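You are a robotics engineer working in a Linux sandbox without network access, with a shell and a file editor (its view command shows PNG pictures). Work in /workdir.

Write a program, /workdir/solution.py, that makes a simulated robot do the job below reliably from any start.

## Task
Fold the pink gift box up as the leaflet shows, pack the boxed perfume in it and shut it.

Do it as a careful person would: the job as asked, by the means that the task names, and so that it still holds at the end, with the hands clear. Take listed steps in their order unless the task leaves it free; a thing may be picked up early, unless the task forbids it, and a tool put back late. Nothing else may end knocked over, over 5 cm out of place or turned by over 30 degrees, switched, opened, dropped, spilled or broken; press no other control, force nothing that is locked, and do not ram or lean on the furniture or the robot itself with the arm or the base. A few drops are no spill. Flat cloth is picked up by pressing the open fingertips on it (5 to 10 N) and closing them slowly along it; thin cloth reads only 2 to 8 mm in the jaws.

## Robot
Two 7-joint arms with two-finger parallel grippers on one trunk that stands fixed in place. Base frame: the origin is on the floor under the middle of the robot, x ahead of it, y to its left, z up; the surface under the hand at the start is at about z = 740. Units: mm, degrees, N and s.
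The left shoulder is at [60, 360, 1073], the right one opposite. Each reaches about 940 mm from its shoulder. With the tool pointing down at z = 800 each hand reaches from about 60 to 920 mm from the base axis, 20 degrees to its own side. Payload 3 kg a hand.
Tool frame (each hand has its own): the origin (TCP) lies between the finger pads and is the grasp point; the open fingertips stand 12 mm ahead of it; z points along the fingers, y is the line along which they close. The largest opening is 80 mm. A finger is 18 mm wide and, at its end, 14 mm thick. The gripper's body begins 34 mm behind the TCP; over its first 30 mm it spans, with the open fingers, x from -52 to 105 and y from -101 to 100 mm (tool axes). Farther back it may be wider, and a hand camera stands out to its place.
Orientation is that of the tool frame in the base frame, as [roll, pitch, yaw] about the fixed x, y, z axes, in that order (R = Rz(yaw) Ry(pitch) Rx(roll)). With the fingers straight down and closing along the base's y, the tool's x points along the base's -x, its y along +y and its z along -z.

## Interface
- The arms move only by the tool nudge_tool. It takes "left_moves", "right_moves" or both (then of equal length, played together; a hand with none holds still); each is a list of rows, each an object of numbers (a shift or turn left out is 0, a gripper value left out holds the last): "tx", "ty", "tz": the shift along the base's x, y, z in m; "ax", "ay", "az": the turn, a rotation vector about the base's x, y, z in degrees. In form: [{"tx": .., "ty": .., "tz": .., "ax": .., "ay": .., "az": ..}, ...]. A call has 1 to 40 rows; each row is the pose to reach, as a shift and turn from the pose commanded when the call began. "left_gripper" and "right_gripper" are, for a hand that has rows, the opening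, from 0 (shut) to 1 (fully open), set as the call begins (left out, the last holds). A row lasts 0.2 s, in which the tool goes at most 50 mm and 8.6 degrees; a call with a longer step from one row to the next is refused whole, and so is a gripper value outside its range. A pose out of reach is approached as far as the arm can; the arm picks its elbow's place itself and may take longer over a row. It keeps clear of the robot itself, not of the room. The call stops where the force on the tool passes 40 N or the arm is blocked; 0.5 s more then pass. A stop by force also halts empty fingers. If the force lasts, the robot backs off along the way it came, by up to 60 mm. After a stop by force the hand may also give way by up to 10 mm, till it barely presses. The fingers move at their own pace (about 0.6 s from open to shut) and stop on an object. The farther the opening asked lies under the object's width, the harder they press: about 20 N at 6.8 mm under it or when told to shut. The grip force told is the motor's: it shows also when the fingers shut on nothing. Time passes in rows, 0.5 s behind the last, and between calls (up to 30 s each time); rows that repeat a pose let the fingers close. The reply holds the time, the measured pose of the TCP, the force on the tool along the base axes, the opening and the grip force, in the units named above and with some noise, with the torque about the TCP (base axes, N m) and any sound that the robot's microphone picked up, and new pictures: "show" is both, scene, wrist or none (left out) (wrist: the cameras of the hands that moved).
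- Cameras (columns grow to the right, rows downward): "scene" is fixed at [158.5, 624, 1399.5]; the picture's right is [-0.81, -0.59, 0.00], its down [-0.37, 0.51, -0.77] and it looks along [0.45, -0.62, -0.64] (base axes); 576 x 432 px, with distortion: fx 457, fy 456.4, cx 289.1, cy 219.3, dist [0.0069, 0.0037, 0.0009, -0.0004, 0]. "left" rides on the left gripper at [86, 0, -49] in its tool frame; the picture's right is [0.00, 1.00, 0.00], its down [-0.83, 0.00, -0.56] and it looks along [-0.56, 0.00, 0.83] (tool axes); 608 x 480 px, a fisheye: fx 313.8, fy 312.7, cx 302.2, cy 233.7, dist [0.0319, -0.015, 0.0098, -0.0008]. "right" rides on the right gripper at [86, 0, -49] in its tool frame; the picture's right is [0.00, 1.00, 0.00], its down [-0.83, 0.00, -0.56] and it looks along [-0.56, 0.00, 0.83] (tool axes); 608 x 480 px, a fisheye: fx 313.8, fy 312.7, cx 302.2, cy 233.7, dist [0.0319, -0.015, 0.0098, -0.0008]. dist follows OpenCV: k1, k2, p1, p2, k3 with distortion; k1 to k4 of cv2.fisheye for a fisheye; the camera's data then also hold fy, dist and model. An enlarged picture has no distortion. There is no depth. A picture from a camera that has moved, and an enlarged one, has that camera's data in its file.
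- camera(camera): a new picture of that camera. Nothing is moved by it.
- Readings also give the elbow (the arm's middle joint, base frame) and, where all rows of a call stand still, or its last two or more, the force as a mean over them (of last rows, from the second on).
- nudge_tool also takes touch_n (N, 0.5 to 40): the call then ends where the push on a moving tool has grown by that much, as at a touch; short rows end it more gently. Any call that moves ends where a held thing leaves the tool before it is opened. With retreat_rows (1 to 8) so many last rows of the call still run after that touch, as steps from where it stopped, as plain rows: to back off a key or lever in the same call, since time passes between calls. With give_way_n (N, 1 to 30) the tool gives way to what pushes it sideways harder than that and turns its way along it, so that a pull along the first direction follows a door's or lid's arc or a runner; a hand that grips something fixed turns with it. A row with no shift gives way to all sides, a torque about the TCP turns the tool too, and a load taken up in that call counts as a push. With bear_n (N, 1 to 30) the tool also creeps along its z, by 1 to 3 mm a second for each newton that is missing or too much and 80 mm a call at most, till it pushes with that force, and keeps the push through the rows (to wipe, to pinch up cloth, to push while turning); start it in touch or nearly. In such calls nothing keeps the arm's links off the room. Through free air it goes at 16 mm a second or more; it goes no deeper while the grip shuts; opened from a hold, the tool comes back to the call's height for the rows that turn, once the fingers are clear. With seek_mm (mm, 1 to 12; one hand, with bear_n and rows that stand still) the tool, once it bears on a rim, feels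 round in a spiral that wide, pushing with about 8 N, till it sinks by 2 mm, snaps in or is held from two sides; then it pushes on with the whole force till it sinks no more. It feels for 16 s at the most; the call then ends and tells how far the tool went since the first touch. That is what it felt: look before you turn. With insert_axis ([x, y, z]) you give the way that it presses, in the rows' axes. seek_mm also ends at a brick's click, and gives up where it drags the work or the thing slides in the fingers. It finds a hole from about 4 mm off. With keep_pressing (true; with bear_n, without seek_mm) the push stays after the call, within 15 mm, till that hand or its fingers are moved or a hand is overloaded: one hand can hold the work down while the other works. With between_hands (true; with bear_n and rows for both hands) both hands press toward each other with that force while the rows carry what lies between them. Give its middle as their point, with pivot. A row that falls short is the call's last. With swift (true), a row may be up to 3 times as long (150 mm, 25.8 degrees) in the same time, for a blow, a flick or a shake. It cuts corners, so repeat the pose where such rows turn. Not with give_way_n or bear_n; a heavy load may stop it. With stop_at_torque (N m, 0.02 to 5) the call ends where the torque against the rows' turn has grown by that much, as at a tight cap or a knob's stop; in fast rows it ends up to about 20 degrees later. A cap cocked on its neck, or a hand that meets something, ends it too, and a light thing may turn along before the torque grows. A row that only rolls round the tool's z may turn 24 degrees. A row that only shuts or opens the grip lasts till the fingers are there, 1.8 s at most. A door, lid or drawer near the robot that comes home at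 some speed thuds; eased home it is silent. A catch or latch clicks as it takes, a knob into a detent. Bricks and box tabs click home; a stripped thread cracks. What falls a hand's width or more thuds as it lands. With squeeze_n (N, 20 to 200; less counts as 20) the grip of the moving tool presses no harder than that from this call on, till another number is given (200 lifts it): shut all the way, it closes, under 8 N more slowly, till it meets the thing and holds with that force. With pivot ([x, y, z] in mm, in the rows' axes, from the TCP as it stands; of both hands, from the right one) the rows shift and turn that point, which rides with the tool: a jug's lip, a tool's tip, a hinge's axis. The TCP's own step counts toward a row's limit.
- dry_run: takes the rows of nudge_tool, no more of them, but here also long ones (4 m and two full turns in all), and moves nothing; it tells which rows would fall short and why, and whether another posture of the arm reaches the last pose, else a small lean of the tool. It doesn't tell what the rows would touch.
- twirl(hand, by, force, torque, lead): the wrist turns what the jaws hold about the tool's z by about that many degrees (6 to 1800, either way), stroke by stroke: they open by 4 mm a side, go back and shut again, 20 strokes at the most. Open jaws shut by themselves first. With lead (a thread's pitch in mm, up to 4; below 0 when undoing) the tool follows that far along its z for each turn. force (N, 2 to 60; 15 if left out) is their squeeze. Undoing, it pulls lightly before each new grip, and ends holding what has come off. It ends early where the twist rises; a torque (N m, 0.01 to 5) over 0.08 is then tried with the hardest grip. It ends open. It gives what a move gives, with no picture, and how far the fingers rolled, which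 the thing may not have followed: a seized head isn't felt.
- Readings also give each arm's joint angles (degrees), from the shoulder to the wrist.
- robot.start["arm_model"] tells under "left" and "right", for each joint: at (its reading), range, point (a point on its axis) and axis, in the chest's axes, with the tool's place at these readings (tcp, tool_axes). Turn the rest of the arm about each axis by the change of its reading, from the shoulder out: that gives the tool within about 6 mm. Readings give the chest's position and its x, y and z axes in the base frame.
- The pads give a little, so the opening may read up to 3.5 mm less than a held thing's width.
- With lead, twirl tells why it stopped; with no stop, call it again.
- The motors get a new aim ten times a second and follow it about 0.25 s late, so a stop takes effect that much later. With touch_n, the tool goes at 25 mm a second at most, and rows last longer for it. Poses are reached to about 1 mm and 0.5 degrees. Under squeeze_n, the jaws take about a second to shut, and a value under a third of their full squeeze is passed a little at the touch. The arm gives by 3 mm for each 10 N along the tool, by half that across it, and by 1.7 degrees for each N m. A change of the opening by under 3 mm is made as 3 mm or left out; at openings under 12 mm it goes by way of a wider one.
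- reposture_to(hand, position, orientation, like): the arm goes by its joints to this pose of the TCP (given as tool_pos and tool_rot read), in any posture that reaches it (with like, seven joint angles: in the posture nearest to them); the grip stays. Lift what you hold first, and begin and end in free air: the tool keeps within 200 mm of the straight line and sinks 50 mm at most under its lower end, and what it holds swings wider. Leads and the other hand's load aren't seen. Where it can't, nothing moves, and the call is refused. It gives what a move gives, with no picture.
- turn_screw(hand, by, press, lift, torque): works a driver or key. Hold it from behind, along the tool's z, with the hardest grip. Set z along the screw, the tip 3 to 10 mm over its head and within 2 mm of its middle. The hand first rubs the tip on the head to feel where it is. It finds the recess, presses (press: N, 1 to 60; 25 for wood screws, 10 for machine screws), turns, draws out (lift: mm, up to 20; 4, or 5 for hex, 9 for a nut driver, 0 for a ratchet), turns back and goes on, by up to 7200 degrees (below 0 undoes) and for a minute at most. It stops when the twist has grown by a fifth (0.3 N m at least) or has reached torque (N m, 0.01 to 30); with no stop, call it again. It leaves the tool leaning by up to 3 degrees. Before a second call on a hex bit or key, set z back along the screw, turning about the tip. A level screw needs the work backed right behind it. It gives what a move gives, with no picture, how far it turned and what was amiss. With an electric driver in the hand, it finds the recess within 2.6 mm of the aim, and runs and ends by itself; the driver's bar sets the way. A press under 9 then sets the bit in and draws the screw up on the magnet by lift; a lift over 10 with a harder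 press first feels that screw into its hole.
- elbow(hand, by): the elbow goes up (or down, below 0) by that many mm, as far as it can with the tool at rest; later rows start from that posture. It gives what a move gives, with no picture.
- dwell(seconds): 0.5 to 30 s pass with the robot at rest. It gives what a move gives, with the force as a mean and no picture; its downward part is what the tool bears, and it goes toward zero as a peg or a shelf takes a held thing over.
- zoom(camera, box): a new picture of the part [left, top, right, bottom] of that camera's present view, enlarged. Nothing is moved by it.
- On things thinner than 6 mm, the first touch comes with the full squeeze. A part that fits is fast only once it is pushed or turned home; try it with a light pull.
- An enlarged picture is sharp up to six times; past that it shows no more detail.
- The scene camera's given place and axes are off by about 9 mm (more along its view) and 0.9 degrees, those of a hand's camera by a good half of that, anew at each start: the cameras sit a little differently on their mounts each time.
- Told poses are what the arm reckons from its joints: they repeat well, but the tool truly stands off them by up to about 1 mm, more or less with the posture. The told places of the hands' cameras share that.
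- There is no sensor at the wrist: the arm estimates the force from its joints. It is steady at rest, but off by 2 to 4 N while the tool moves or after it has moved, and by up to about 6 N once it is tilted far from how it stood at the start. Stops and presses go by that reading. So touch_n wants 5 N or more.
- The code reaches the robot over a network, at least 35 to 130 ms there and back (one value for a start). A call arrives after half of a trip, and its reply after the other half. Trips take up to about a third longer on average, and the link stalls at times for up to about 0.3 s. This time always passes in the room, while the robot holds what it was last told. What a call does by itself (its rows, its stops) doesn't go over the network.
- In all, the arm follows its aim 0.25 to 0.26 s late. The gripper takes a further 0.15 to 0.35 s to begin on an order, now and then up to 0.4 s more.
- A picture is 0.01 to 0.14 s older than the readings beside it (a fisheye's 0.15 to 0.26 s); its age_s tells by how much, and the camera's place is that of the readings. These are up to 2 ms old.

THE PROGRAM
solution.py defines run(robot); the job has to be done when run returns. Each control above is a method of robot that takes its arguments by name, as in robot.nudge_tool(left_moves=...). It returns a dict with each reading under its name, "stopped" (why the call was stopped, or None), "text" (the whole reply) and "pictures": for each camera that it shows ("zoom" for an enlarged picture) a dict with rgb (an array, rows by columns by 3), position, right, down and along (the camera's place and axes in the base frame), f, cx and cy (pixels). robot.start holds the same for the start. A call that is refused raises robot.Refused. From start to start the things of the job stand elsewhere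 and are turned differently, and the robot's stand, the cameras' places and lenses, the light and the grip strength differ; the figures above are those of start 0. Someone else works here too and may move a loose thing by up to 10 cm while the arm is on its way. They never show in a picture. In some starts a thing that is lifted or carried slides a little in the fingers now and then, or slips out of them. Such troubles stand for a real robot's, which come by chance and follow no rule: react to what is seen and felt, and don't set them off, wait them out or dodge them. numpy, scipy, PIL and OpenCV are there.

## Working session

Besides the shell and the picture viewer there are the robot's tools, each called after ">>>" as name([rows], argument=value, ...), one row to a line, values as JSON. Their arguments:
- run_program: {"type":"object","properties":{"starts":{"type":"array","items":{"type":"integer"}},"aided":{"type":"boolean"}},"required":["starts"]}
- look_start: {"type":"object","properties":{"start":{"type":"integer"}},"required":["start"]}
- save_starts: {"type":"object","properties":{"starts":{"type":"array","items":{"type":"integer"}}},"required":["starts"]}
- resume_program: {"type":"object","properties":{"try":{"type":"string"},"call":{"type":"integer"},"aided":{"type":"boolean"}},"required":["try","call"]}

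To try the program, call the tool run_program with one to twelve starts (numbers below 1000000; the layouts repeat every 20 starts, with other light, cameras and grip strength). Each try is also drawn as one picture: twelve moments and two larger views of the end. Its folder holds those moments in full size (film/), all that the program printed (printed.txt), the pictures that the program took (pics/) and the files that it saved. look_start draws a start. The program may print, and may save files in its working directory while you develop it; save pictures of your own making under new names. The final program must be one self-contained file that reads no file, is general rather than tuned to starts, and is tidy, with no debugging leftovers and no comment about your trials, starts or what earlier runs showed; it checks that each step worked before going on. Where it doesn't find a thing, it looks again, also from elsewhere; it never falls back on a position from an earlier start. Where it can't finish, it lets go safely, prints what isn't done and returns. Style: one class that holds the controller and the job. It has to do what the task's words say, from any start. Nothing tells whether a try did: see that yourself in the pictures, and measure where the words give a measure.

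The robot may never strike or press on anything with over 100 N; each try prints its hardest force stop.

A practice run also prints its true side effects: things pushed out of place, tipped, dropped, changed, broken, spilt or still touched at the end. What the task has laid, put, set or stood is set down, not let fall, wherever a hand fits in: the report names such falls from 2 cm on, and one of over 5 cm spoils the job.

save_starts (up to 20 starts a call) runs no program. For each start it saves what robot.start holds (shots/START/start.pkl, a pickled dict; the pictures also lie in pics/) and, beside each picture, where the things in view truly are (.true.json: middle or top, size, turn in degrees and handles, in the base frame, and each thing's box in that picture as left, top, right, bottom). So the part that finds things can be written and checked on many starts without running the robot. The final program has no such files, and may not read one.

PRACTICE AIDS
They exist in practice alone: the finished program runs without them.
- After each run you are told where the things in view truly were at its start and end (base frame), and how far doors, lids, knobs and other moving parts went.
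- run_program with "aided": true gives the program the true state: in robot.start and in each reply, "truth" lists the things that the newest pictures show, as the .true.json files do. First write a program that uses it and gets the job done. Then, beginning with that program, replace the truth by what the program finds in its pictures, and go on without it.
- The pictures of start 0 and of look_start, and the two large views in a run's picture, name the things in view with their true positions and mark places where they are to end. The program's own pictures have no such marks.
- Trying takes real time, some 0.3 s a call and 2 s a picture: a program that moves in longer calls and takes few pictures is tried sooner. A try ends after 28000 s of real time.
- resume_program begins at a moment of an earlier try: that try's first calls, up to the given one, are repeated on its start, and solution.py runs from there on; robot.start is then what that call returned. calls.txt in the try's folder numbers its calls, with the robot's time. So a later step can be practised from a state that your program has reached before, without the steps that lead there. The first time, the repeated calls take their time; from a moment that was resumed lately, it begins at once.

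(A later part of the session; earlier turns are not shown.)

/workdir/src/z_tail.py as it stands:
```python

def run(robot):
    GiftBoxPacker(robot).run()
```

```bash
cd /workdir && ls && cat mk.sh && wc -l src/* && cat src/a_head.py
```

```text
exp
mk.sh
p.sh
pics
runs
shots
sim
solution.py
src
start0
tools
view
#!/bin/bash
# ./mk.sh            -> final;   ./mk.sh dbg.py [more] -> development build
cd /workdir/src; if [ $# = 0 ]; then cat a_head.py b_job.py c_move.py d_see.py z_tail.py; else cat a_head.py b_job.py c_move.py d_see.py "$@"; fi > /workdir/solution.py
  100 src/a_head.py
  563 src/b_job.py
  126 src/c_move.py
   28 src/d_see.py
   81 src/dbg.py
    3 src/z_tail.py
  901 total
"""Folds the pink gift box, packs the boxed perfume in it and shuts it.

Lengths are in mm and angles in degrees. The work is planned in the box's frame: its origin is on
the table under the middle of the box's floor, x runs along the front wall to the right, y runs
toward the lid and z up. A side is -1 (left) or 1 (right), for a hand as for a part of the box.
"""
from functools import partial

import cv2
import numpy as np
from scipy.spatial.transform import Rotation

LEFT, RIGHT = -1, 1
SIDES = {LEFT: 'left', RIGHT: 'right'}
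TABLE_Z = 740.0
SQUARE = -90.0                  # the box's yaw when its front wall faces the robot
WORK_PLACE = (500.0, 70.0)      # where both arms get round the box best
TRIES = 3

TIP = 12.0                      # from the TCP to the fingertips
EDGE = 8.7                      # half a finger's width
BACK = 13.5                     # from a finger's pad to its back

CARD = 3.0
FLOOR_Y = 54.0                  # creases of the front and back wall
WALL_X = 88.3                   # creases of the outer side walls
RIM = 59.4                      # height of the creases on top of the walls
LID = 104.7
PERFUME = (105.0, 45.0, 32.0)

EAR = [(85, 57), (131, 57), (135, 61), (135, 94), (110, 107.5), (85, 109.5)]
WING = [(77, 114.5), (87, 116), (97, 122), (107, 133), (116, 146), (124, 160), (124, 194), (77, 210)]
FLAP = [(72, 216.6), (72, 247), (70, 256), (63, 264), (52, 268)]

# Each panel of the flat blank: the panel it hangs on, a point and the axis of its crease, its outline.
PANELS = {
    'floor': (None, (0, 0), (0, 0), [(-88.3, -54), (88.3, -54), (88.3, 54), (-88.3, 54)]),
    'front wall': ('floor', (0, -54), (-1, 0), [(-85, -112.3), (85, -112.3), (85, -54), (-85, -54)]),
    'back wall': ('floor', (0, 54), (1, 0), [(-85, 54), (85, 54), (85, 111.9), (-85, 111.9)]),
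    'lid': ('back wall', (0, 111.9), (1, 0), [(-77, 111.9), (77, 111.9), (77, 216.6), (-77, 216.6)]),
    'tuck flap': ('lid', (0, 216.6), (1, 0), FLAP + [(-x, y) for x, y in FLAP[::-1]]),
    **{f'{word} {name}': (parent.format(word), (side * crease, 0), (0, -side),
                          [(side * x, y) for x, y in outline[::side]])
       for side, word in SIDES.items() for name, parent, crease, outline in (
           ('front ear', 'front wall', 85, [(x, -y) for x, y in EAR[::-1]]),
           ('back ear', 'back wall', 85, EAR),
           ('outer wall', 'floor', 88.3, [(88.3, -55), (146.3, -55), (146.3, 55), (88.3, 55)]),
           ('wall top', '{} outer wall', 146.3, [(146.3, -51), (153, -51), (153, 51), (146.3, 51)]),
           ('inner wall', '{} wall top', 153, [(153, -51), (209, -48), (209, 48), (153, 51)]),
           ('lid wing', 'lid', 77, WING))},
}


def sin(angle):
    return np.sin(np.radians(angle))


def cos(angle):
    return np.cos(np.radians(angle))


def unit(vector):
    return np.asarray(vector, float) / np.linalg.norm(vector, axis=-1, keepdims=True)


def turn(vector):
    """The matrix of a rotation vector."""
    return Rotation.from_rotvec(vector, degrees=True).as_matrix()


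def turn_between(start, end):
    return Rotation.from_matrix(end @ start.T).as_rotvec(degrees=True)


def hand(heading=-90, lean=0, toward=0):
    """Axes of a hand that points down, its camera toward `heading`, its wrist leaning `toward`."""
    down = np.array([[cos(heading), sin(heading), 0], [sin(heading), -cos(heading), 0], [0, 0, -1]])
    return turn([-lean * sin(toward), lean * cos(toward), 0]) @ down


def outward(side):
    """The heading that leads away from the box on that side."""
    return 90 * side - 90


class GiftBoxPacker:
    """A step raises InterruptedError where it has to be broken off; it is then tried again."""

    def __init__(self, robot):
        self.robot = robot
        self.reading = robot.start
        self.aim = {side: self.measured(side) for side in SIDES}
        self.holds = {}
        self.place = np.array([*WORK_PLACE, SQUARE])
        self.angles = dict.fromkeys(PANELS, 0.0)
        self.mounts = {side: np.zeros(6) for side in SIDES}
        self.perfume = None
        self.bench = None
        self.parking = None
```

```bash
cd /workdir && cat src/b_job.py
```

```text
    # ------------------------------------------------------------------ the job

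    def run(self):
        steps = [('find the blank and the perfume', self.survey),
                 ('set the perfume aside', self.park_perfume),
                 ('lay the blank square', self.square_blank),
                 ('lift the walls off the table', self.lift_walls),
                 ('fold the front wall up', self.fold_front_wall),
                 ('fold the back wall up', self.fold_back_wall),
                 ('bring the box to the work place', self.bring_to_work_place)]
        for side, word in SIDES.items():
            steps += [(f'fold the {word} back ear in', partial(self.fold_back_ear, side)),
                      (f'fold the {word} front ear in', partial(self.fold_front_ear, side))]
        steps += [(f'lock the {SIDES[side]} wall', partial(self.fold_side_wall, side)) for side in (RIGHT, LEFT)]
        steps += [(f'fold the {SIDES[side]} lid wing', partial(self.fold_wing, side)) for side in (LEFT, RIGHT)]
        steps += [('fold the tuck flap', self.fold_flap),
                  ('pack the perfume', self.pack_perfume),
                  ('shut the lid', self.shut_lid)]
        for index, (_, step) in enumerate(steps):
            if not any(self.attempt(step, again) for again in range(TRIES)):
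                self.let_go()
                print('Not done:', '; '.join(name for name, _ in steps[index:]))
                return
        print('The perfume is packed and the box is shut.')

    def attempt(self, step, again):
        """Tries a step once and tells whether it was seen to have worked."""
        try:
            if again and self.bench is not None:
                self.look_again()
            return step()
        except (InterruptedError, self.robot.Refused) as reason:
            print('Broken off:', reason)
            self.let_go()
            return False

    def park_perfume(self):
        """Sets the perfume down beyond the room that the right hand needs for folding."""
        x, y, yaw = self.perfume[:3]
        if y + PERFUME[0] / 2 * abs(sin(yaw)) < self.parking[1] + PERFUME[0] / 2 + 5 and x > 420:
            return True
        self.grasp_perfume(6)
        height = self.aim[RIGHT][0][2]
        axes = turn([0, 0, SQUARE]) @ hand(0)
        self.go(RIGHT, [self.shifted(RIGHT, z=9), (np.array([*self.parking, height + 9]), axes)], step=25)
        self.go(RIGHT, [self.shifted(RIGHT, z=-9)], step=4)
        self.grip(RIGHT, 70)
        self.go(RIGHT, [self.shifted(RIGHT, z=130)])
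        self.perfume[:3] = *self.parking, SQUARE
        return self.look_for_perfume() and np.linalg.norm(self.perfume[:2] - self.parking) < 25

    def square_blank(self):
        for _ in range(TRIES):
            before = self.place.copy()
            heading = -90 + (SQUARE - self.place[2]) / 2
            beside = np.array([max(self.place[0], 440), max(self.place[1], self.bench[1]) + 290, TABLE_Z + 240])
            self.go(LEFT, [(beside, turn([0, 0, SQUARE]) @ hand(-165))])
            self.fly(RIGHT, [self.at([0, 30, 130], hand(heading))], 80)
            self.look(SIDES, lost=True)
            if np.linalg.norm(self.place - before) < 10:
                break
        self.press(RIGHT, [0, 30], hand(heading), 'floor', force=18)
        self.drag(RIGHT, self.bench)
        self.release(RIGHT)
        self.stand_by(LEFT, RIGHT)
        self.look(SIDES, lost=True)
        return self.is_at(self.bench)

    def lift_walls(self):
        """Creases the front and the back wall so that they stand off the table."""
        self.tip_blank_up()
        if self.angles['front wall'] < 13:
            self.release(RIGHT)
            return False
        self.lift_back_wall()
        self.stand_by(LEFT, RIGHT)
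        self.look(SIDES, {'front wall': (0, 60), 'back wall': (0, 70)})
        return self.angles['front wall'] > 18 and self.angles['back wall'] > 28

    def tip_blank_up(self):
        """Pins the front wall and swings the rest up, by the friction of a finger on the flap's edge."""
        def edge(x, angle, z=0.0):
            point = [x, 286 * cos(angle) - FLOOR_Y, table + z + 286 * sin(angle)]
            return self.at(point, hand(), (0, -15 - BACK, TIP))

        table = 0.0
        self.move({LEFT: [self.at([-170, 200, 130], hand())], RIGHT: [self.at([10, -86, 70], hand())]},
                  {LEFT: 30, RIGHT: 80}, free=True)
        self.press(RIGHT, [10, -86], hand(), 'front wall')
        if self.angles['front wall'] < 22:
            self.go(LEFT, [edge(-83, 0, z) for z in (60, 15, 5, 1, -2)])
            table = np.clip(self.measured(LEFT)[0][2] - TIP - TABLE_Z, -1.5, 1.5) + 0.4
            self.go(LEFT, [edge(x, 0) for x in (-83, -77, -73, -69.5, -66.5, -64)])
            arc = [edge(np.interp(angle, [0, 20, 45, 80], [-64, -59, -58, -61]), angle)
                   for angle in (1, 2.5, 5, 8, 12, 16, 20, *np.linspace(26, 74, 9))]
            self.go(LEFT, arc)
            self.wait(3)
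            self.go(LEFT, arc[:6:-1] + [edge(-100, 26)])
        self.fly(LEFT, [self.at([-200, 200, 170], hand(-90, 35, 180))], 80)
        self.look([LEFT], {'front wall': (0, 45)}, resting='front wall')

    def lift_back_wall(self):
        """Gets a finger under the flap of the tipped blank, pins the floor and swings the flap up."""
        def under(x, y, z):
            return self.at([x, y, z], hand(-90, 60, 180), (EDGE, 40, -6.5))

        def swung(angle, x=-58):
            return under(x, FLOOR_Y + 190 * cos(angle), 190 * sin(angle))

        tilt = self.angles['front wall'] - 4
        y, z = 294 * cos(tilt) - FLOOR_Y, max(294 * sin(tilt), 55)
        self.go(LEFT, [under(-175, y, z + 45), under(-150, y, z), under(-58, y, z)])
        self.release(RIGHT)
        self.press(RIGHT, [30, -22], hand(-90, 15, -90), 'floor', force=20, touch=(6, 0, TIP))
        self.go(LEFT, [swung(angle) for angle in np.linspace(28, 100, 9)])
        self.wait(2)
        self.go(LEFT, [swung(angle) for angle in np.linspace(100, 38, 6)] + [swung(38, -160)])
        self.release(RIGHT)
        self.angles.update({'front wall': 29, 'back wall': 45})

    def fold_front_wall(self):
        """Card springs back, so every crease is bent far past its place and held there a while."""
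        def push(angle, gap=0):
            y, z = self.wall_face(angle, 58.3 if angle <= 90 else 48)
            return self.at([5, -y - gap, max(z - 10.3 * (angle <= 90), 5)], hand(), (-EDGE, 0, TIP))

        self.hold_panel(RIGHT)
        start = min(self.angles['front wall'] - 5, 80)
        self.fly(LEFT, [self.above(push(start, 10), 110), push(start, 10)], 50)
        self.go(LEFT, [push(angle) for angle in (*np.linspace(start, 90, 9), *np.linspace(96, 149, 9))])
        self.wait(5)
        self.go(LEFT, [push(angle) for angle in np.linspace(149, 65, 6)] + [self.above(push(65), 130)])
        self.stand_by(LEFT)
        self.look([LEFT], {'front wall': (0, 110)})
        return self.angles['front wall'] > 74

    def fold_back_wall(self):
        """Pushes the lid upright by the flap, then slides down it on to the back wall."""
        def behind(y, z):
            return self.at([-10, y, z], hand(), (EDGE, 0, TIP))

        def push(angle, along, lean=32):
            return self.at([-10, *self.wall_face(angle, along)], hand(-90, lean, 90), (EDGE, 0, TIP))

        self.hold_panel(RIGHT)
        _, y, z = self.on_panel('tuck flap', [0, 268, -CARD / 2])
        start = min(np.degrees(np.arctan2(z, y - FLOOR_Y)), 84)
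        self.fly(LEFT, [behind(y - 40, max(z + 60, 210)), behind(y + 12, z + 20), behind(y + 12, z - 15)], 0)
        self.go(LEFT, [behind(FLOOR_Y + 213 * cos(angle), 213 * sin(angle) - 13.5) for angle in np.arange(start, 86, 8)]
                + [push(95, 195, 14), push(105, 195, 28)])
        self.go(LEFT, [push(112, 170), push(118, 140), push(123, 110), push(127, 80), push(130, 60)]
                + [push(angle, 48) for angle in (133, 137, 141, 145, 149)], step=20)
        self.wait(5)
        self.go(LEFT, [push(135, 48), push(122, 60), push(115, 100), push(112, 150), push(95, 195), push(75, 205),
                       self.at([-40, 130, 260], hand(-100, 20, 90))])
        self.stand_by(LEFT)
        self.look([LEFT], {'back wall': (0, 110)})
        return self.angles['back wall'] > 72

    def bring_to_work_place(self):
        """With the lid up the box needs less room behind it and may stand farther from the robot."""
        goal = np.array([np.clip(WORK_PLACE[0], self.bench[0], self.bench[0] + 90), self.bench[1]])
        if not self.is_at(goal):
            self.hold_panel(RIGHT)
            self.drag(RIGHT, goal)
        self.release(RIGHT)
        self.stand_by(LEFT, RIGHT, swivel=55)
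        self.look(SIDES)
        return self.is_at(goal)

    def fold_back_ear(self, side):
        """The hand turns along with the ear, so that it stays clear of the lid."""
        def push(angle, along, z, twist, gap=0):
            heading = outward(side) - side * twist
            point = self.ear_face(side, 'back', angle, along, z) + gap * np.array([side * sin(twist), cos(twist), 0])
            corner = EDGE * np.clip((angle - twist + 5) / 15, 0, 1) * (angle >= twist)
            return self.at(point, hand(heading, 25 - twist / 10, heading), (-corner, -side * 25, TIP))

        ear = f'{SIDES[side]} back ear'
        self.hold_panel(-side)
        self.stand_by(side, swivel=55)
        if self.angles['back wall'] < 76:
            self.raise_back_wall(side)
        self.fly(side, [self.above(push(-8, 100, 25, 0, 8), 90), push(-8, 85, 25, 0, 8), push(-8, 45, 13, 0, 8)], 50)
        self.go(side, [push(angle, 41, 13, 0) for angle in (-5, 10, 25, 40, 55, 62)])
        self.wait(1)
        self.go(side, [push(40, 41, 13, 0), push(20, 41, 14, 0), push(20, 41, 27, 10)]
                + [push(angle, 40, 27, angle - 10) for angle in (35, 50, 65)])
        self.go(side, [push(angle, np.interp(angle, [65, 100], [40, 36]), np.interp(angle, [90, 110], [27, 30]),
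                            min(angle - 10, 90)) for angle in np.linspace(75, 150, 8)])
        self.wait(4)
        self.go(side, [push(angle, 37, 30, 90) for angle in np.linspace(150, 90, 5)] + [push(90, 37, 30, 90, 9)])
        self.go(side, [self.shifted(side, y=-20, z=45), self.at([side * 130, -80, 90], hand(-90 + 30 * side))])
        self.stand_by(side)
        self.look([side], {'back wall': (40, 110), ear: (0, 120)})
        return self.angles[ear] > 68

    def fold_front_ear(self, side):
        def push(angle, along, z, gap=0):
            point = self.ear_face(side, 'front', angle, along, z) - [0, gap, 0]
            touch = (-EDGE, -side * (20 + np.interp(angle, [75, 105], [BACK, 0])), TIP)
            return self.at(point, hand(outward(side), 25, outward(side)), touch)

        ear = f'{SIDES[side]} front ear'
        self.hold_panel(-side)
        self.stand_by(side, swivel=55)
        self.fly(side, [push(-8, 41, z, 10) for z in (90, 30, 13)], 40)
        self.go(side, [push(angle, 41, 13) for angle in (-5, 10, 25, 40, 55, 70, 80)])
        self.wait(1)
        self.go(side, [push(55, 41, 13), push(35, 41, 14)] + [push(angle, 41, 31) for angle in (35, 50, 65, 80)]
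                + [push(angle, np.interp(angle, [80, 110], [41, 34]), 31) for angle in np.linspace(90, 152, 7)])
        self.wait(4)
        self.go(side, [push(angle, 36, 31) for angle in np.linspace(152, 70, 6)] + [push(70, 36, 85)])
        self.stand_by(side)
        self.look([side], {ear: (0, 120)})
        return self.angles[ear] > 68

    def raise_back_wall(self, side):
        """Bends a back wall that has sagged forward again, by the top of the lid."""
        def behind(y, z):
            return self.at([30 * side, y, z], hand(), (EDGE, 0, TIP))

        _, y, z = self.on_panel('tuck flap', [0, 268, -CARD / 2])
        self.fly(side, [self.at([side * 190, 110, 260], hand()), behind(y + 25, 250), behind(y + 25, z - 18)], 0)
        self.go(side, [behind(min(y, 100), 190), behind(50, 195), behind(30, 195)])
        self.wait(2)
        self.go(side, [behind(115, 195), behind(115, 255), self.at([side * 190, 90, 260], hand())])
        self.stand_by(side)
        self.look([side], {'back wall': (40, 110)})

    def fold_side_wall(self, side):
        outer, top, inner = (f'{SIDES[side]} {name}' for name in ('outer wall', 'wall top', 'inner wall'))
        if self.angles['back wall'] < 76:
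            self.hold_panel(-side)
            self.raise_back_wall(side)
        self.hold_wall(-side)
        self.stand_by(side, swivel=55)
        self.raise_side_wall(side, self.angles[outer])
        self.roll_side_wall(side)
        self.stand_by(side)
        self.look([side], {(outer, top, inner): (0, 90)})
        return self.angles[outer] > 83

    def raise_side_wall(self, side, angle):
        """The hand on the front wall tips the box, so that a finger gets under the flat side wall."""
        def push(swing, tilt=0, lean=30, depth=11, along=121.5):
            u, z = 2 * WALL_X + along * cos(swing), CARD / 2 + along * sin(swing)
            u, z = u * cos(tilt) - z * sin(tilt) - WALL_X, u * sin(tilt) + z * cos(tilt)
            point = [side * (u - depth * sin(lean)), -28 if lean else -15, z - depth * cos(lean)]
            return self.at(point, hand(-90, lean, outward(side)), (0, side * BACK, TIP))

        def tipped(tilt):
            spin = turn(self.box_axes() @ [0, -side * tilt, 0])
            return pivot + spin @ (grasp[0] - pivot), spin @ grasp[1]

        grasp, pivot = self.wall_grasp(-side), self.at([-side * WALL_X, 0, 0], hand(), (0, 0, 0))[0]
        ready = push(-5, 14, along=145)
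        self.fly(side, [self.above(ready, 120)], 0)
        self.move({-side: [tipped(tilt) for tilt in (3, 7, 11, 14, 14)], side: [self.aim[side], ready]})
        self.go(side, [push(-5, 14, along=123), push(2, 14, along=123)])
        self.move({-side: [tipped(tilt) for tilt in (11, 8, 5, 2, 0, 0)],
                   side: [push(9, 11), push(16, 8), push(23, 5), push(31, 2), push(36)]})
        self.bear(-side, 15)
        self.go(side, [push(44), push(52, 0, 30, 12), push(60, 0, 30, 13)]
                + [push(swing, 0, lean, 14) for swing, lean in ((68, 24), (76, 17), (84, 9), (92, 2), (98, 0))])
        self.wait(2)

    def roll_side_wall(self, side):
        """Rolls the inner wall over the ears between the jaws and presses its tabs home with the palm."""
        def push(u, z, opening=48):
            return self.at([side * u, 0, z], hand(), (0, side * (opening / 2 + BACK), TIP))

        def astride(opening, z):
            return self.at([side * (90.5 - opening / 2), 0, z], hand())

        self.go(side, [push(100, 102, 0), push(130, 102, 0)])
        self.go(side, [self.aim[side]] * 3 + [push(89, 105)], 48)
        self.go(side, [push(WALL_X + 1.5 * cos(angle) - along * sin(angle), RIM + along * cos(angle) + 1.5 * sin(angle))
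                       for angle, along in zip(range(15, 91, 15), (47, 48, 49, 50, 51, 51))])
        self.wait(2)
        self.go(side, [push(37.3, 50)])
        self.go(side, [astride(40, z) for z in (50, 50, 50, 50, 40, 30, 20)], 40)
        for opening in (32, 24, 17, 11):
            self.go(side, [astride(opening, 20)] * 3, opening)
        self.go(side, [astride(11, 17), astride(11, 15)])
        for opening, force in ((11, 20), (11, 29), (0, 29), (13, 29), (0, 30), (13, 30), (0, 30)):
            self.go(side, [self.aim[side]] * 8, opening, bear_n=force, squeeze_n=20)
            if 'click' in str(self.reading.get('heard')):
                break
        self.go(side, [self.aim[side]] * 10, 13, bear_n=26)
        self.grip(side, 24)
        self.fly(side, [self.shifted(side, z=75), self.shifted(side, x=side * 60, y=-20, z=130)], check=False)

    def fold_wing(self, side):
        """A level finger sweeps the wing round; the jaws then squeeze it flat on the upright lid."""
        def push(angle, along, gap=0):
            point = [side * (77 + along * cos(angle) + 1.5 * sin(angle)),
                     lid_y + gap - along * sin(angle) + 1.5 * cos(angle), 118]
            return self.at(point, self.level(side), (EDGE, -side * (20 + np.interp(angle, [75, 105], [BACK, 0])), TIP))

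        def astride(opening, u=50):
            return self.at([side * u, lid_y + 2.5 - opening / 2, 118], self.level(side), (EDGE, 0, TIP))

        wing = f'{SIDES[side]} lid wing'
        if self.holds.get(-side) != 'wall':
            self.hold_rim(-side)
        self.stand_by(side, level=True)
        lid_y = self.on_panel('lid', [0, 170, 0])[1]
        self.fly(side, [push(0, 90, 12), push(0, 42, 10)], 40)
        self.go(side, [push(angle, np.interp(angle, [75, 105], [42, 33])) for angle in np.linspace(-8, 130, 22)])
        for opening in (27, 11):
            self.go(side, [astride(opening)] * 3, opening)
        self.wait(4)
        self.go(side, [astride(27), astride(40), astride(40), astride(40), astride(40, 75), astride(40, 125)], 40)
        self.stand_by(side, level=True)
        self.look([side], {wing: (0, 130)})
        return self.angles[wing] > 86

    def fold_flap(self):
        """Holds the flap upright and carries it back, so that the lid swings open under it."""
        def pinch(back, lean=0, along=30):
            point = [0, FLOOR_Y + LID * sin(back) - along * sin(lean), RIM + LID * cos(back) + along * cos(lean)]
            return self.at(point, hand(0, lean, -90))

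        self.hold_rim(LEFT)
        self.swing(RIGHT, self.at([220, 40, 290], hand(0)), 25)
        start = 90 - self.angles['back wall'] - self.angles['lid']
        lean = np.clip(self.angles['tuck flap'] - start, -10, 33)
        self.fly(RIGHT, [self.above(pinch(start, lean, 90), 265), pinch(start, lean, 90), pinch(start, lean)], 40)
        self.grip(RIGHT, 0, squeeze_n=40)
        self.go(RIGHT, [pinch(*point) for point in np.linspace((start, lean), (94, 33), 13)])
        self.wait(5)
        self.go(RIGHT, [pinch(82, 30), pinch(70, 27), pinch(58, 25)])
        self.grip(RIGHT, 36)
        self.go(RIGHT, [self.shifted(RIGHT, y=-15, z=75)])
        self.stand_by(RIGHT)
        self.angles['tuck flap'] = 73
        self.look([RIGHT], {'lid': (-80, 20), 'tuck flap': (0, 100)})
        return self.angles['tuck flap'] > 60 and self.angles['lid'] < -35

    def pack_perfume(self):
        """The perfume travels just over the table and rises only beside the box."""
        def carried(x, z):
            return self.at([x, 2, z + 15], hand(0))

        self.hold_rim(LEFT)
        self.grasp_perfume(15)
        self.go(RIGHT, [self.shifted(RIGHT, z=9), carried(175, 9), carried(160, 45), carried(152, 72),
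                        carried(0, 72), carried(0, 25)], step=25, carrying=True)
        self.go(RIGHT, [carried(0, z) for z in (15, 9, 5, CARD)], carrying=True)
        self.grip(RIGHT, 56)
        self.go(RIGHT, [self.shifted(RIGHT, z=50), self.at([0, -20, 130], hand(0))])
        self.stand_by(RIGHT, high=True)
        self.look([RIGHT], {'lid': (-90, 0)})
        self.perfume[:3] = self.place
        return self.look_for_perfume() and np.linalg.norm(self.perfume[:2] - self.place[:2]) < 20

    def shut_lid(self):
        self.hold_rim(LEFT)
        if self.angles['lid'] < 0:
            self.raise_lid()
        self.tuck_lid()
        self.release(LEFT)
        self.stand_by(RIGHT)
        self.angles.update({'tuck flap': 90, 'left lid wing': 90, 'right lid wing': 90})
        self.wait(2)
        self.look(SIDES, {'lid': (0, 90)})
        return self.angles['lid'] > 85

    def raise_lid(self):
        def push(angle, back=0, up=0):
            y, z = self.lid_face(angle, LID if angle < 0 else 88, 0)
            return self.at([0, y + 2 + back, z + up - 16 * (angle < 0)], hand(), (EDGE, 0, TIP))

        start = self.angles['lid']
        self.fly(RIGHT, [self.above(push(start, 15), 225), push(start, 15)], 40)
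        self.go(RIGHT, [push(angle) for angle in np.linspace(start, 45, 14)])
        self.wait(2)
        self.go(RIGHT, [push(30), push(15), push(0), push(0, 10, 75)])
        self.stand_by(RIGHT)
        self.look([RIGHT], {'lid': (-60, 60)})

    def tuck_lid(self):
        """One finger tips the lid while the other bends the flap in, so that it passes inside the front wall."""
        def push(angle, along, lean=0, opening=40, off=CARD / 2):
            return self.at([0, *self.lid_face(angle, along, off)], hand(0, lean, 90), (0, -opening / 2, TIP))

        start = min(self.angles['lid'], 50)
        ready = push(start, 86, 0, 80, 20)
        self.fly(RIGHT, [self.above(ready, 215), ready], 80)
        self.go(RIGHT, [push(angle, np.interp(angle, [24, 53], [86, 91]), 0, 80) for angle in np.linspace(start, 53, 7)])
        self.go(RIGHT, [push(53, 91, 0, opening) for opening in (70, 55, 46, 46)], 46)
        self.go(RIGHT, [push(53, along, lean, 46) for along, lean in ((88, -8), (84, -14), (78, -16), (73, -15))])
        self.go(RIGHT, [push(angle, 68, 39 - angle) for angle in (54, 54, 54, 54, 57, 60, 63, 66, 69, 71)], 40, step=10)
        self.go(RIGHT, [push(72, 69, -24), push(73, 71, -16), push(74, 72, -8), push(75, 73), push(76, 73, 8),
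                        push(77, 73, 15), push(77, 72, 18), push(77, 62, 17), push(77, 54, 15), push(77, 48, 13)])
        self.go(RIGHT, [push(angle, 48, 88.5 - angle, 40, 2.5) for angle in (80, 83, 86, 88)])
        self.go(RIGHT, [self.aim[RIGHT]] * 10, bear_n=15, insert_axis=[0, 0, -1])
        self.fly(RIGHT, [self.shifted(RIGHT, z=10), self.shifted(RIGHT, z=120)], check=False)

    # ------------------------------------------------------------------ holding things

    def press(self, side, point, axes, what, force=22, touch=(0, 0, TIP)):
        """Pins flat card to the table with the fingertips."""
        self.holds[side] = what
        self.go(side, [self.at([*point, z], axes, touch) for z in (45, 20, 10, 5, 2.5, 0.5)])
        self.bear(side, force, 0.6 * self.aim[side][1][:, 2] + [0, 0, -0.4])

    def bear(self, side, force, axis=(0, 0, -1)):
        self.go(side, [self.aim[side]] * 6, bear_n=force, insert_axis=unit(axis).tolist(), keep_pressing=True)

    def drag(self, side, goal):
        """Slides the pinned box over the table till it stands square at the goal."""
        position, axes = self.aim[side]
        offset = position - [*self.place[:2], 0]
        path = []
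        for x, y, yaw in np.linspace(self.place, [*goal, SQUARE], 9)[1:]:
            spin = turn([0, 0, yaw - self.place[2]])
            path.append(([x, y, 0] + spin @ offset, spin @ axes))
        self.go(side, path, step=18, turn_step=4)
        self.place = np.array([*goal, SQUARE])

    def hold_panel(self, side):
        """Holds the box by the flat side wall and frees the other hand."""
        if self.holds.get(side) != 'panel':
            axes = hand(outward(side))
            self.fly(side, [self.at([side * 190, 0, 100], axes)], 66)
            self.press(side, [side * 184, 0], axes, 'panel')
            self.hand_over(-side)

    def hold_wall(self, side):
        """Holds the box by pinching the front wall and frees the other hand."""
        self.release(side)
        self.release(-side)
        self.stand_by(-side, side, swivel=55)
        self.look(SIDES)
        y = self.on_panel('front wall', [0, -95, 0])[1]
        self.fly(side, [self.wall_grasp(side, y, 70), self.wall_grasp(side, y), self.wall_grasp(side)], 40)
        self.holds[side] = 'wall'
        self.grip(side, 0, squeeze_n=40)
        if not 1 < self.opening(side) < 8:
            raise InterruptedError('the front wall is not between the fingers')
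        self.angles['front wall'] = 90
        self.look([-side])

    def wall_grasp(self, side, y=-FLOOR_Y, back=0):
        return self.at([side * (48 + back * sin(25)), y, 33 + back * cos(25)], hand(outward(side), 25, outward(side)))

    def hold_rim(self, side):
        """Holds the box with level fingers on a side wall, clear of the lid, and frees the other hand."""
        def over(u, z):
            return self.at([side * u, -8, z], self.level(side), (-EDGE, 0, TIP))

        if self.holds.get(side) != 'rim':
            self.stand_by(side, level=True)
            self.fly(side, [over(130, 110), over(100, 85), over(84, 70)], 58)
            self.holds[side] = 'rim'
            self.go(side, [over(84, z) for z in (64, 61, 59)])
            self.bear(side, 20)
            self.hand_over(-side)

    def hand_over(self, side):
        self.release(side)
        self.stand_by(side)
        self.look([side])

    def release(self, side):
        what = self.holds.pop(side, None)
        if what == 'wall':
            self.grip(side, 30, check=False)
            self.fly(side, [self.shifted(side, side * 28, -4, 65), self.shifted(side, side * 60, -50, 90)], check=False)
        elif what == 'rim':
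            self.fly(side, [self.shifted(side, z=25), self.shifted(side, side * 70, 0, 60)], check=False)
            self.stand_by(side, level=True)
        elif what:
            self.fly(side, [self.shifted(side, z=z) for z in (8, 13, 18, 24, 32, 45, 80)], check=False)

    def grasp_perfume(self, height):
        """Takes the perfume by its long sides, the fingertips that far above its underside."""
        def over(z):
            heading = (self.perfume[2] - SQUARE + 110) % 180 - 110
            return np.array([*self.perfume[:2], TABLE_Z + z + TIP]), turn([0, 0, SQUARE]) @ hand(heading)

        for _ in range(TRIES):
            before = self.perfume.copy()
            self.fly(RIGHT, [over(130)], 76)
            if not self.look_for_perfume():
                raise InterruptedError('the perfume is not in sight')
            if np.linalg.norm(self.perfume[:2] - before[:2]) < 15:
                break
        self.go(RIGHT, [over(60), over(38), over(26), over(height)])
        self.grip(RIGHT, 0, rows=7, squeeze_n=20)
        if not 26 < self.opening(RIGHT) < 50:
            raise InterruptedError('the perfume is not between the fingers')

    def let_go(self):
        """Opens both hands and takes them clear of the box, from wherever they are."""
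        for side in sorted(SIDES, key=self.holds.__contains__):
            try:
                self.aim[side] = position, axes = self.measured(side)
                if side in self.holds:
                    self.release(side)
                elif position[2] < TABLE_Z + 230:
                    self.grip(side, min(self.opening(side) + 20, 80), check=False)
                    away = position - 60 * axes[:, 2], axes
                    self.fly(side, [away, self.above(away, 270)], step=20, check=False)
                self.stand_by(side, level=axes[2, 2] > -0.35)
            except (InterruptedError, self.robot.Refused) as reason:
                print(f'The {SIDES[side]} hand is not clear:', reason)

    # ------------------------------------------------------------------ places on the box

    def box_axes(self):
        return turn([0, 0, self.place[2]])

    def at(self, point, axes, touch=(0, 0, TIP)):
        """The tool's pose that brings `touch`, a point of the tool, to a point of the box's frame."""
        return [*self.place[:2], TABLE_Z] + self.box_axes() @ (point - axes @ touch), self.box_axes() @ axes

    def shifted(self, side, x=0, y=0, z=0):
        return self.aim[side][0] + self.box_axes() @ [x, y, z], self.aim[side][1]

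    @staticmethod
    def above(pose, height):
        return np.array([*pose[0][:2], TABLE_Z + height]), pose[1]

    @staticmethod
    def level(side):
        return hand(outward(-side), 78, outward(side))

    def is_at(self, goal):
        return np.linalg.norm(self.place[:2] - goal) < 20 and abs(self.place[2] - SQUARE) < 6

    @staticmethod
    def panel_frames(angles):
        """For each panel, the turn and shift from the flat blank's middle plane into the box's frame."""
        frames = {None: (np.eye(3), np.array([0, 0, CARD / 2]))}
        spins = turn([np.multiply((*axis, 0), angles[name]) for name, (_, _, axis, _) in PANELS.items()])
        for (name, (parent, point, _, _)), spin in zip(PANELS.items(), spins):
            axes, shift = frames[parent]
            frames[name] = axes @ spin, shift + axes @ ((np.eye(3) - spin) @ (*point, 0))
        return frames

    def on_panel(self, name, point):
        axes, shift = self.panel_frames(self.angles)[name]
        return axes @ point + shift

    @staticmethod
    def wall_face(angle, along):
        """Distance from the middle and height of a point on the outside of the front or back wall."""
        return (FLOOR_Y + along * cos(angle) + CARD / 2 * sin(angle),
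                CARD / 2 + along * sin(angle) - CARD / 2 * cos(angle))

    @staticmethod
    def ear_face(side, wall, angle, along, z):
        """A point on the outside of an ear whose wall leans out as a folded wall does."""
        y = FLOOR_Y + 0.14 * (z - CARD / 2) - along * sin(angle) + CARD / 2 * cos(angle)
        return np.array([side * (85 + along * cos(angle) + CARD / 2 * sin(angle)), y if wall == 'back' else -y, z])

    @staticmethod
    def lid_face(angle, along, off):
        return FLOOR_Y - along * sin(angle) + off * cos(angle), RIM + along * cos(angle) + off * sin(angle)
```

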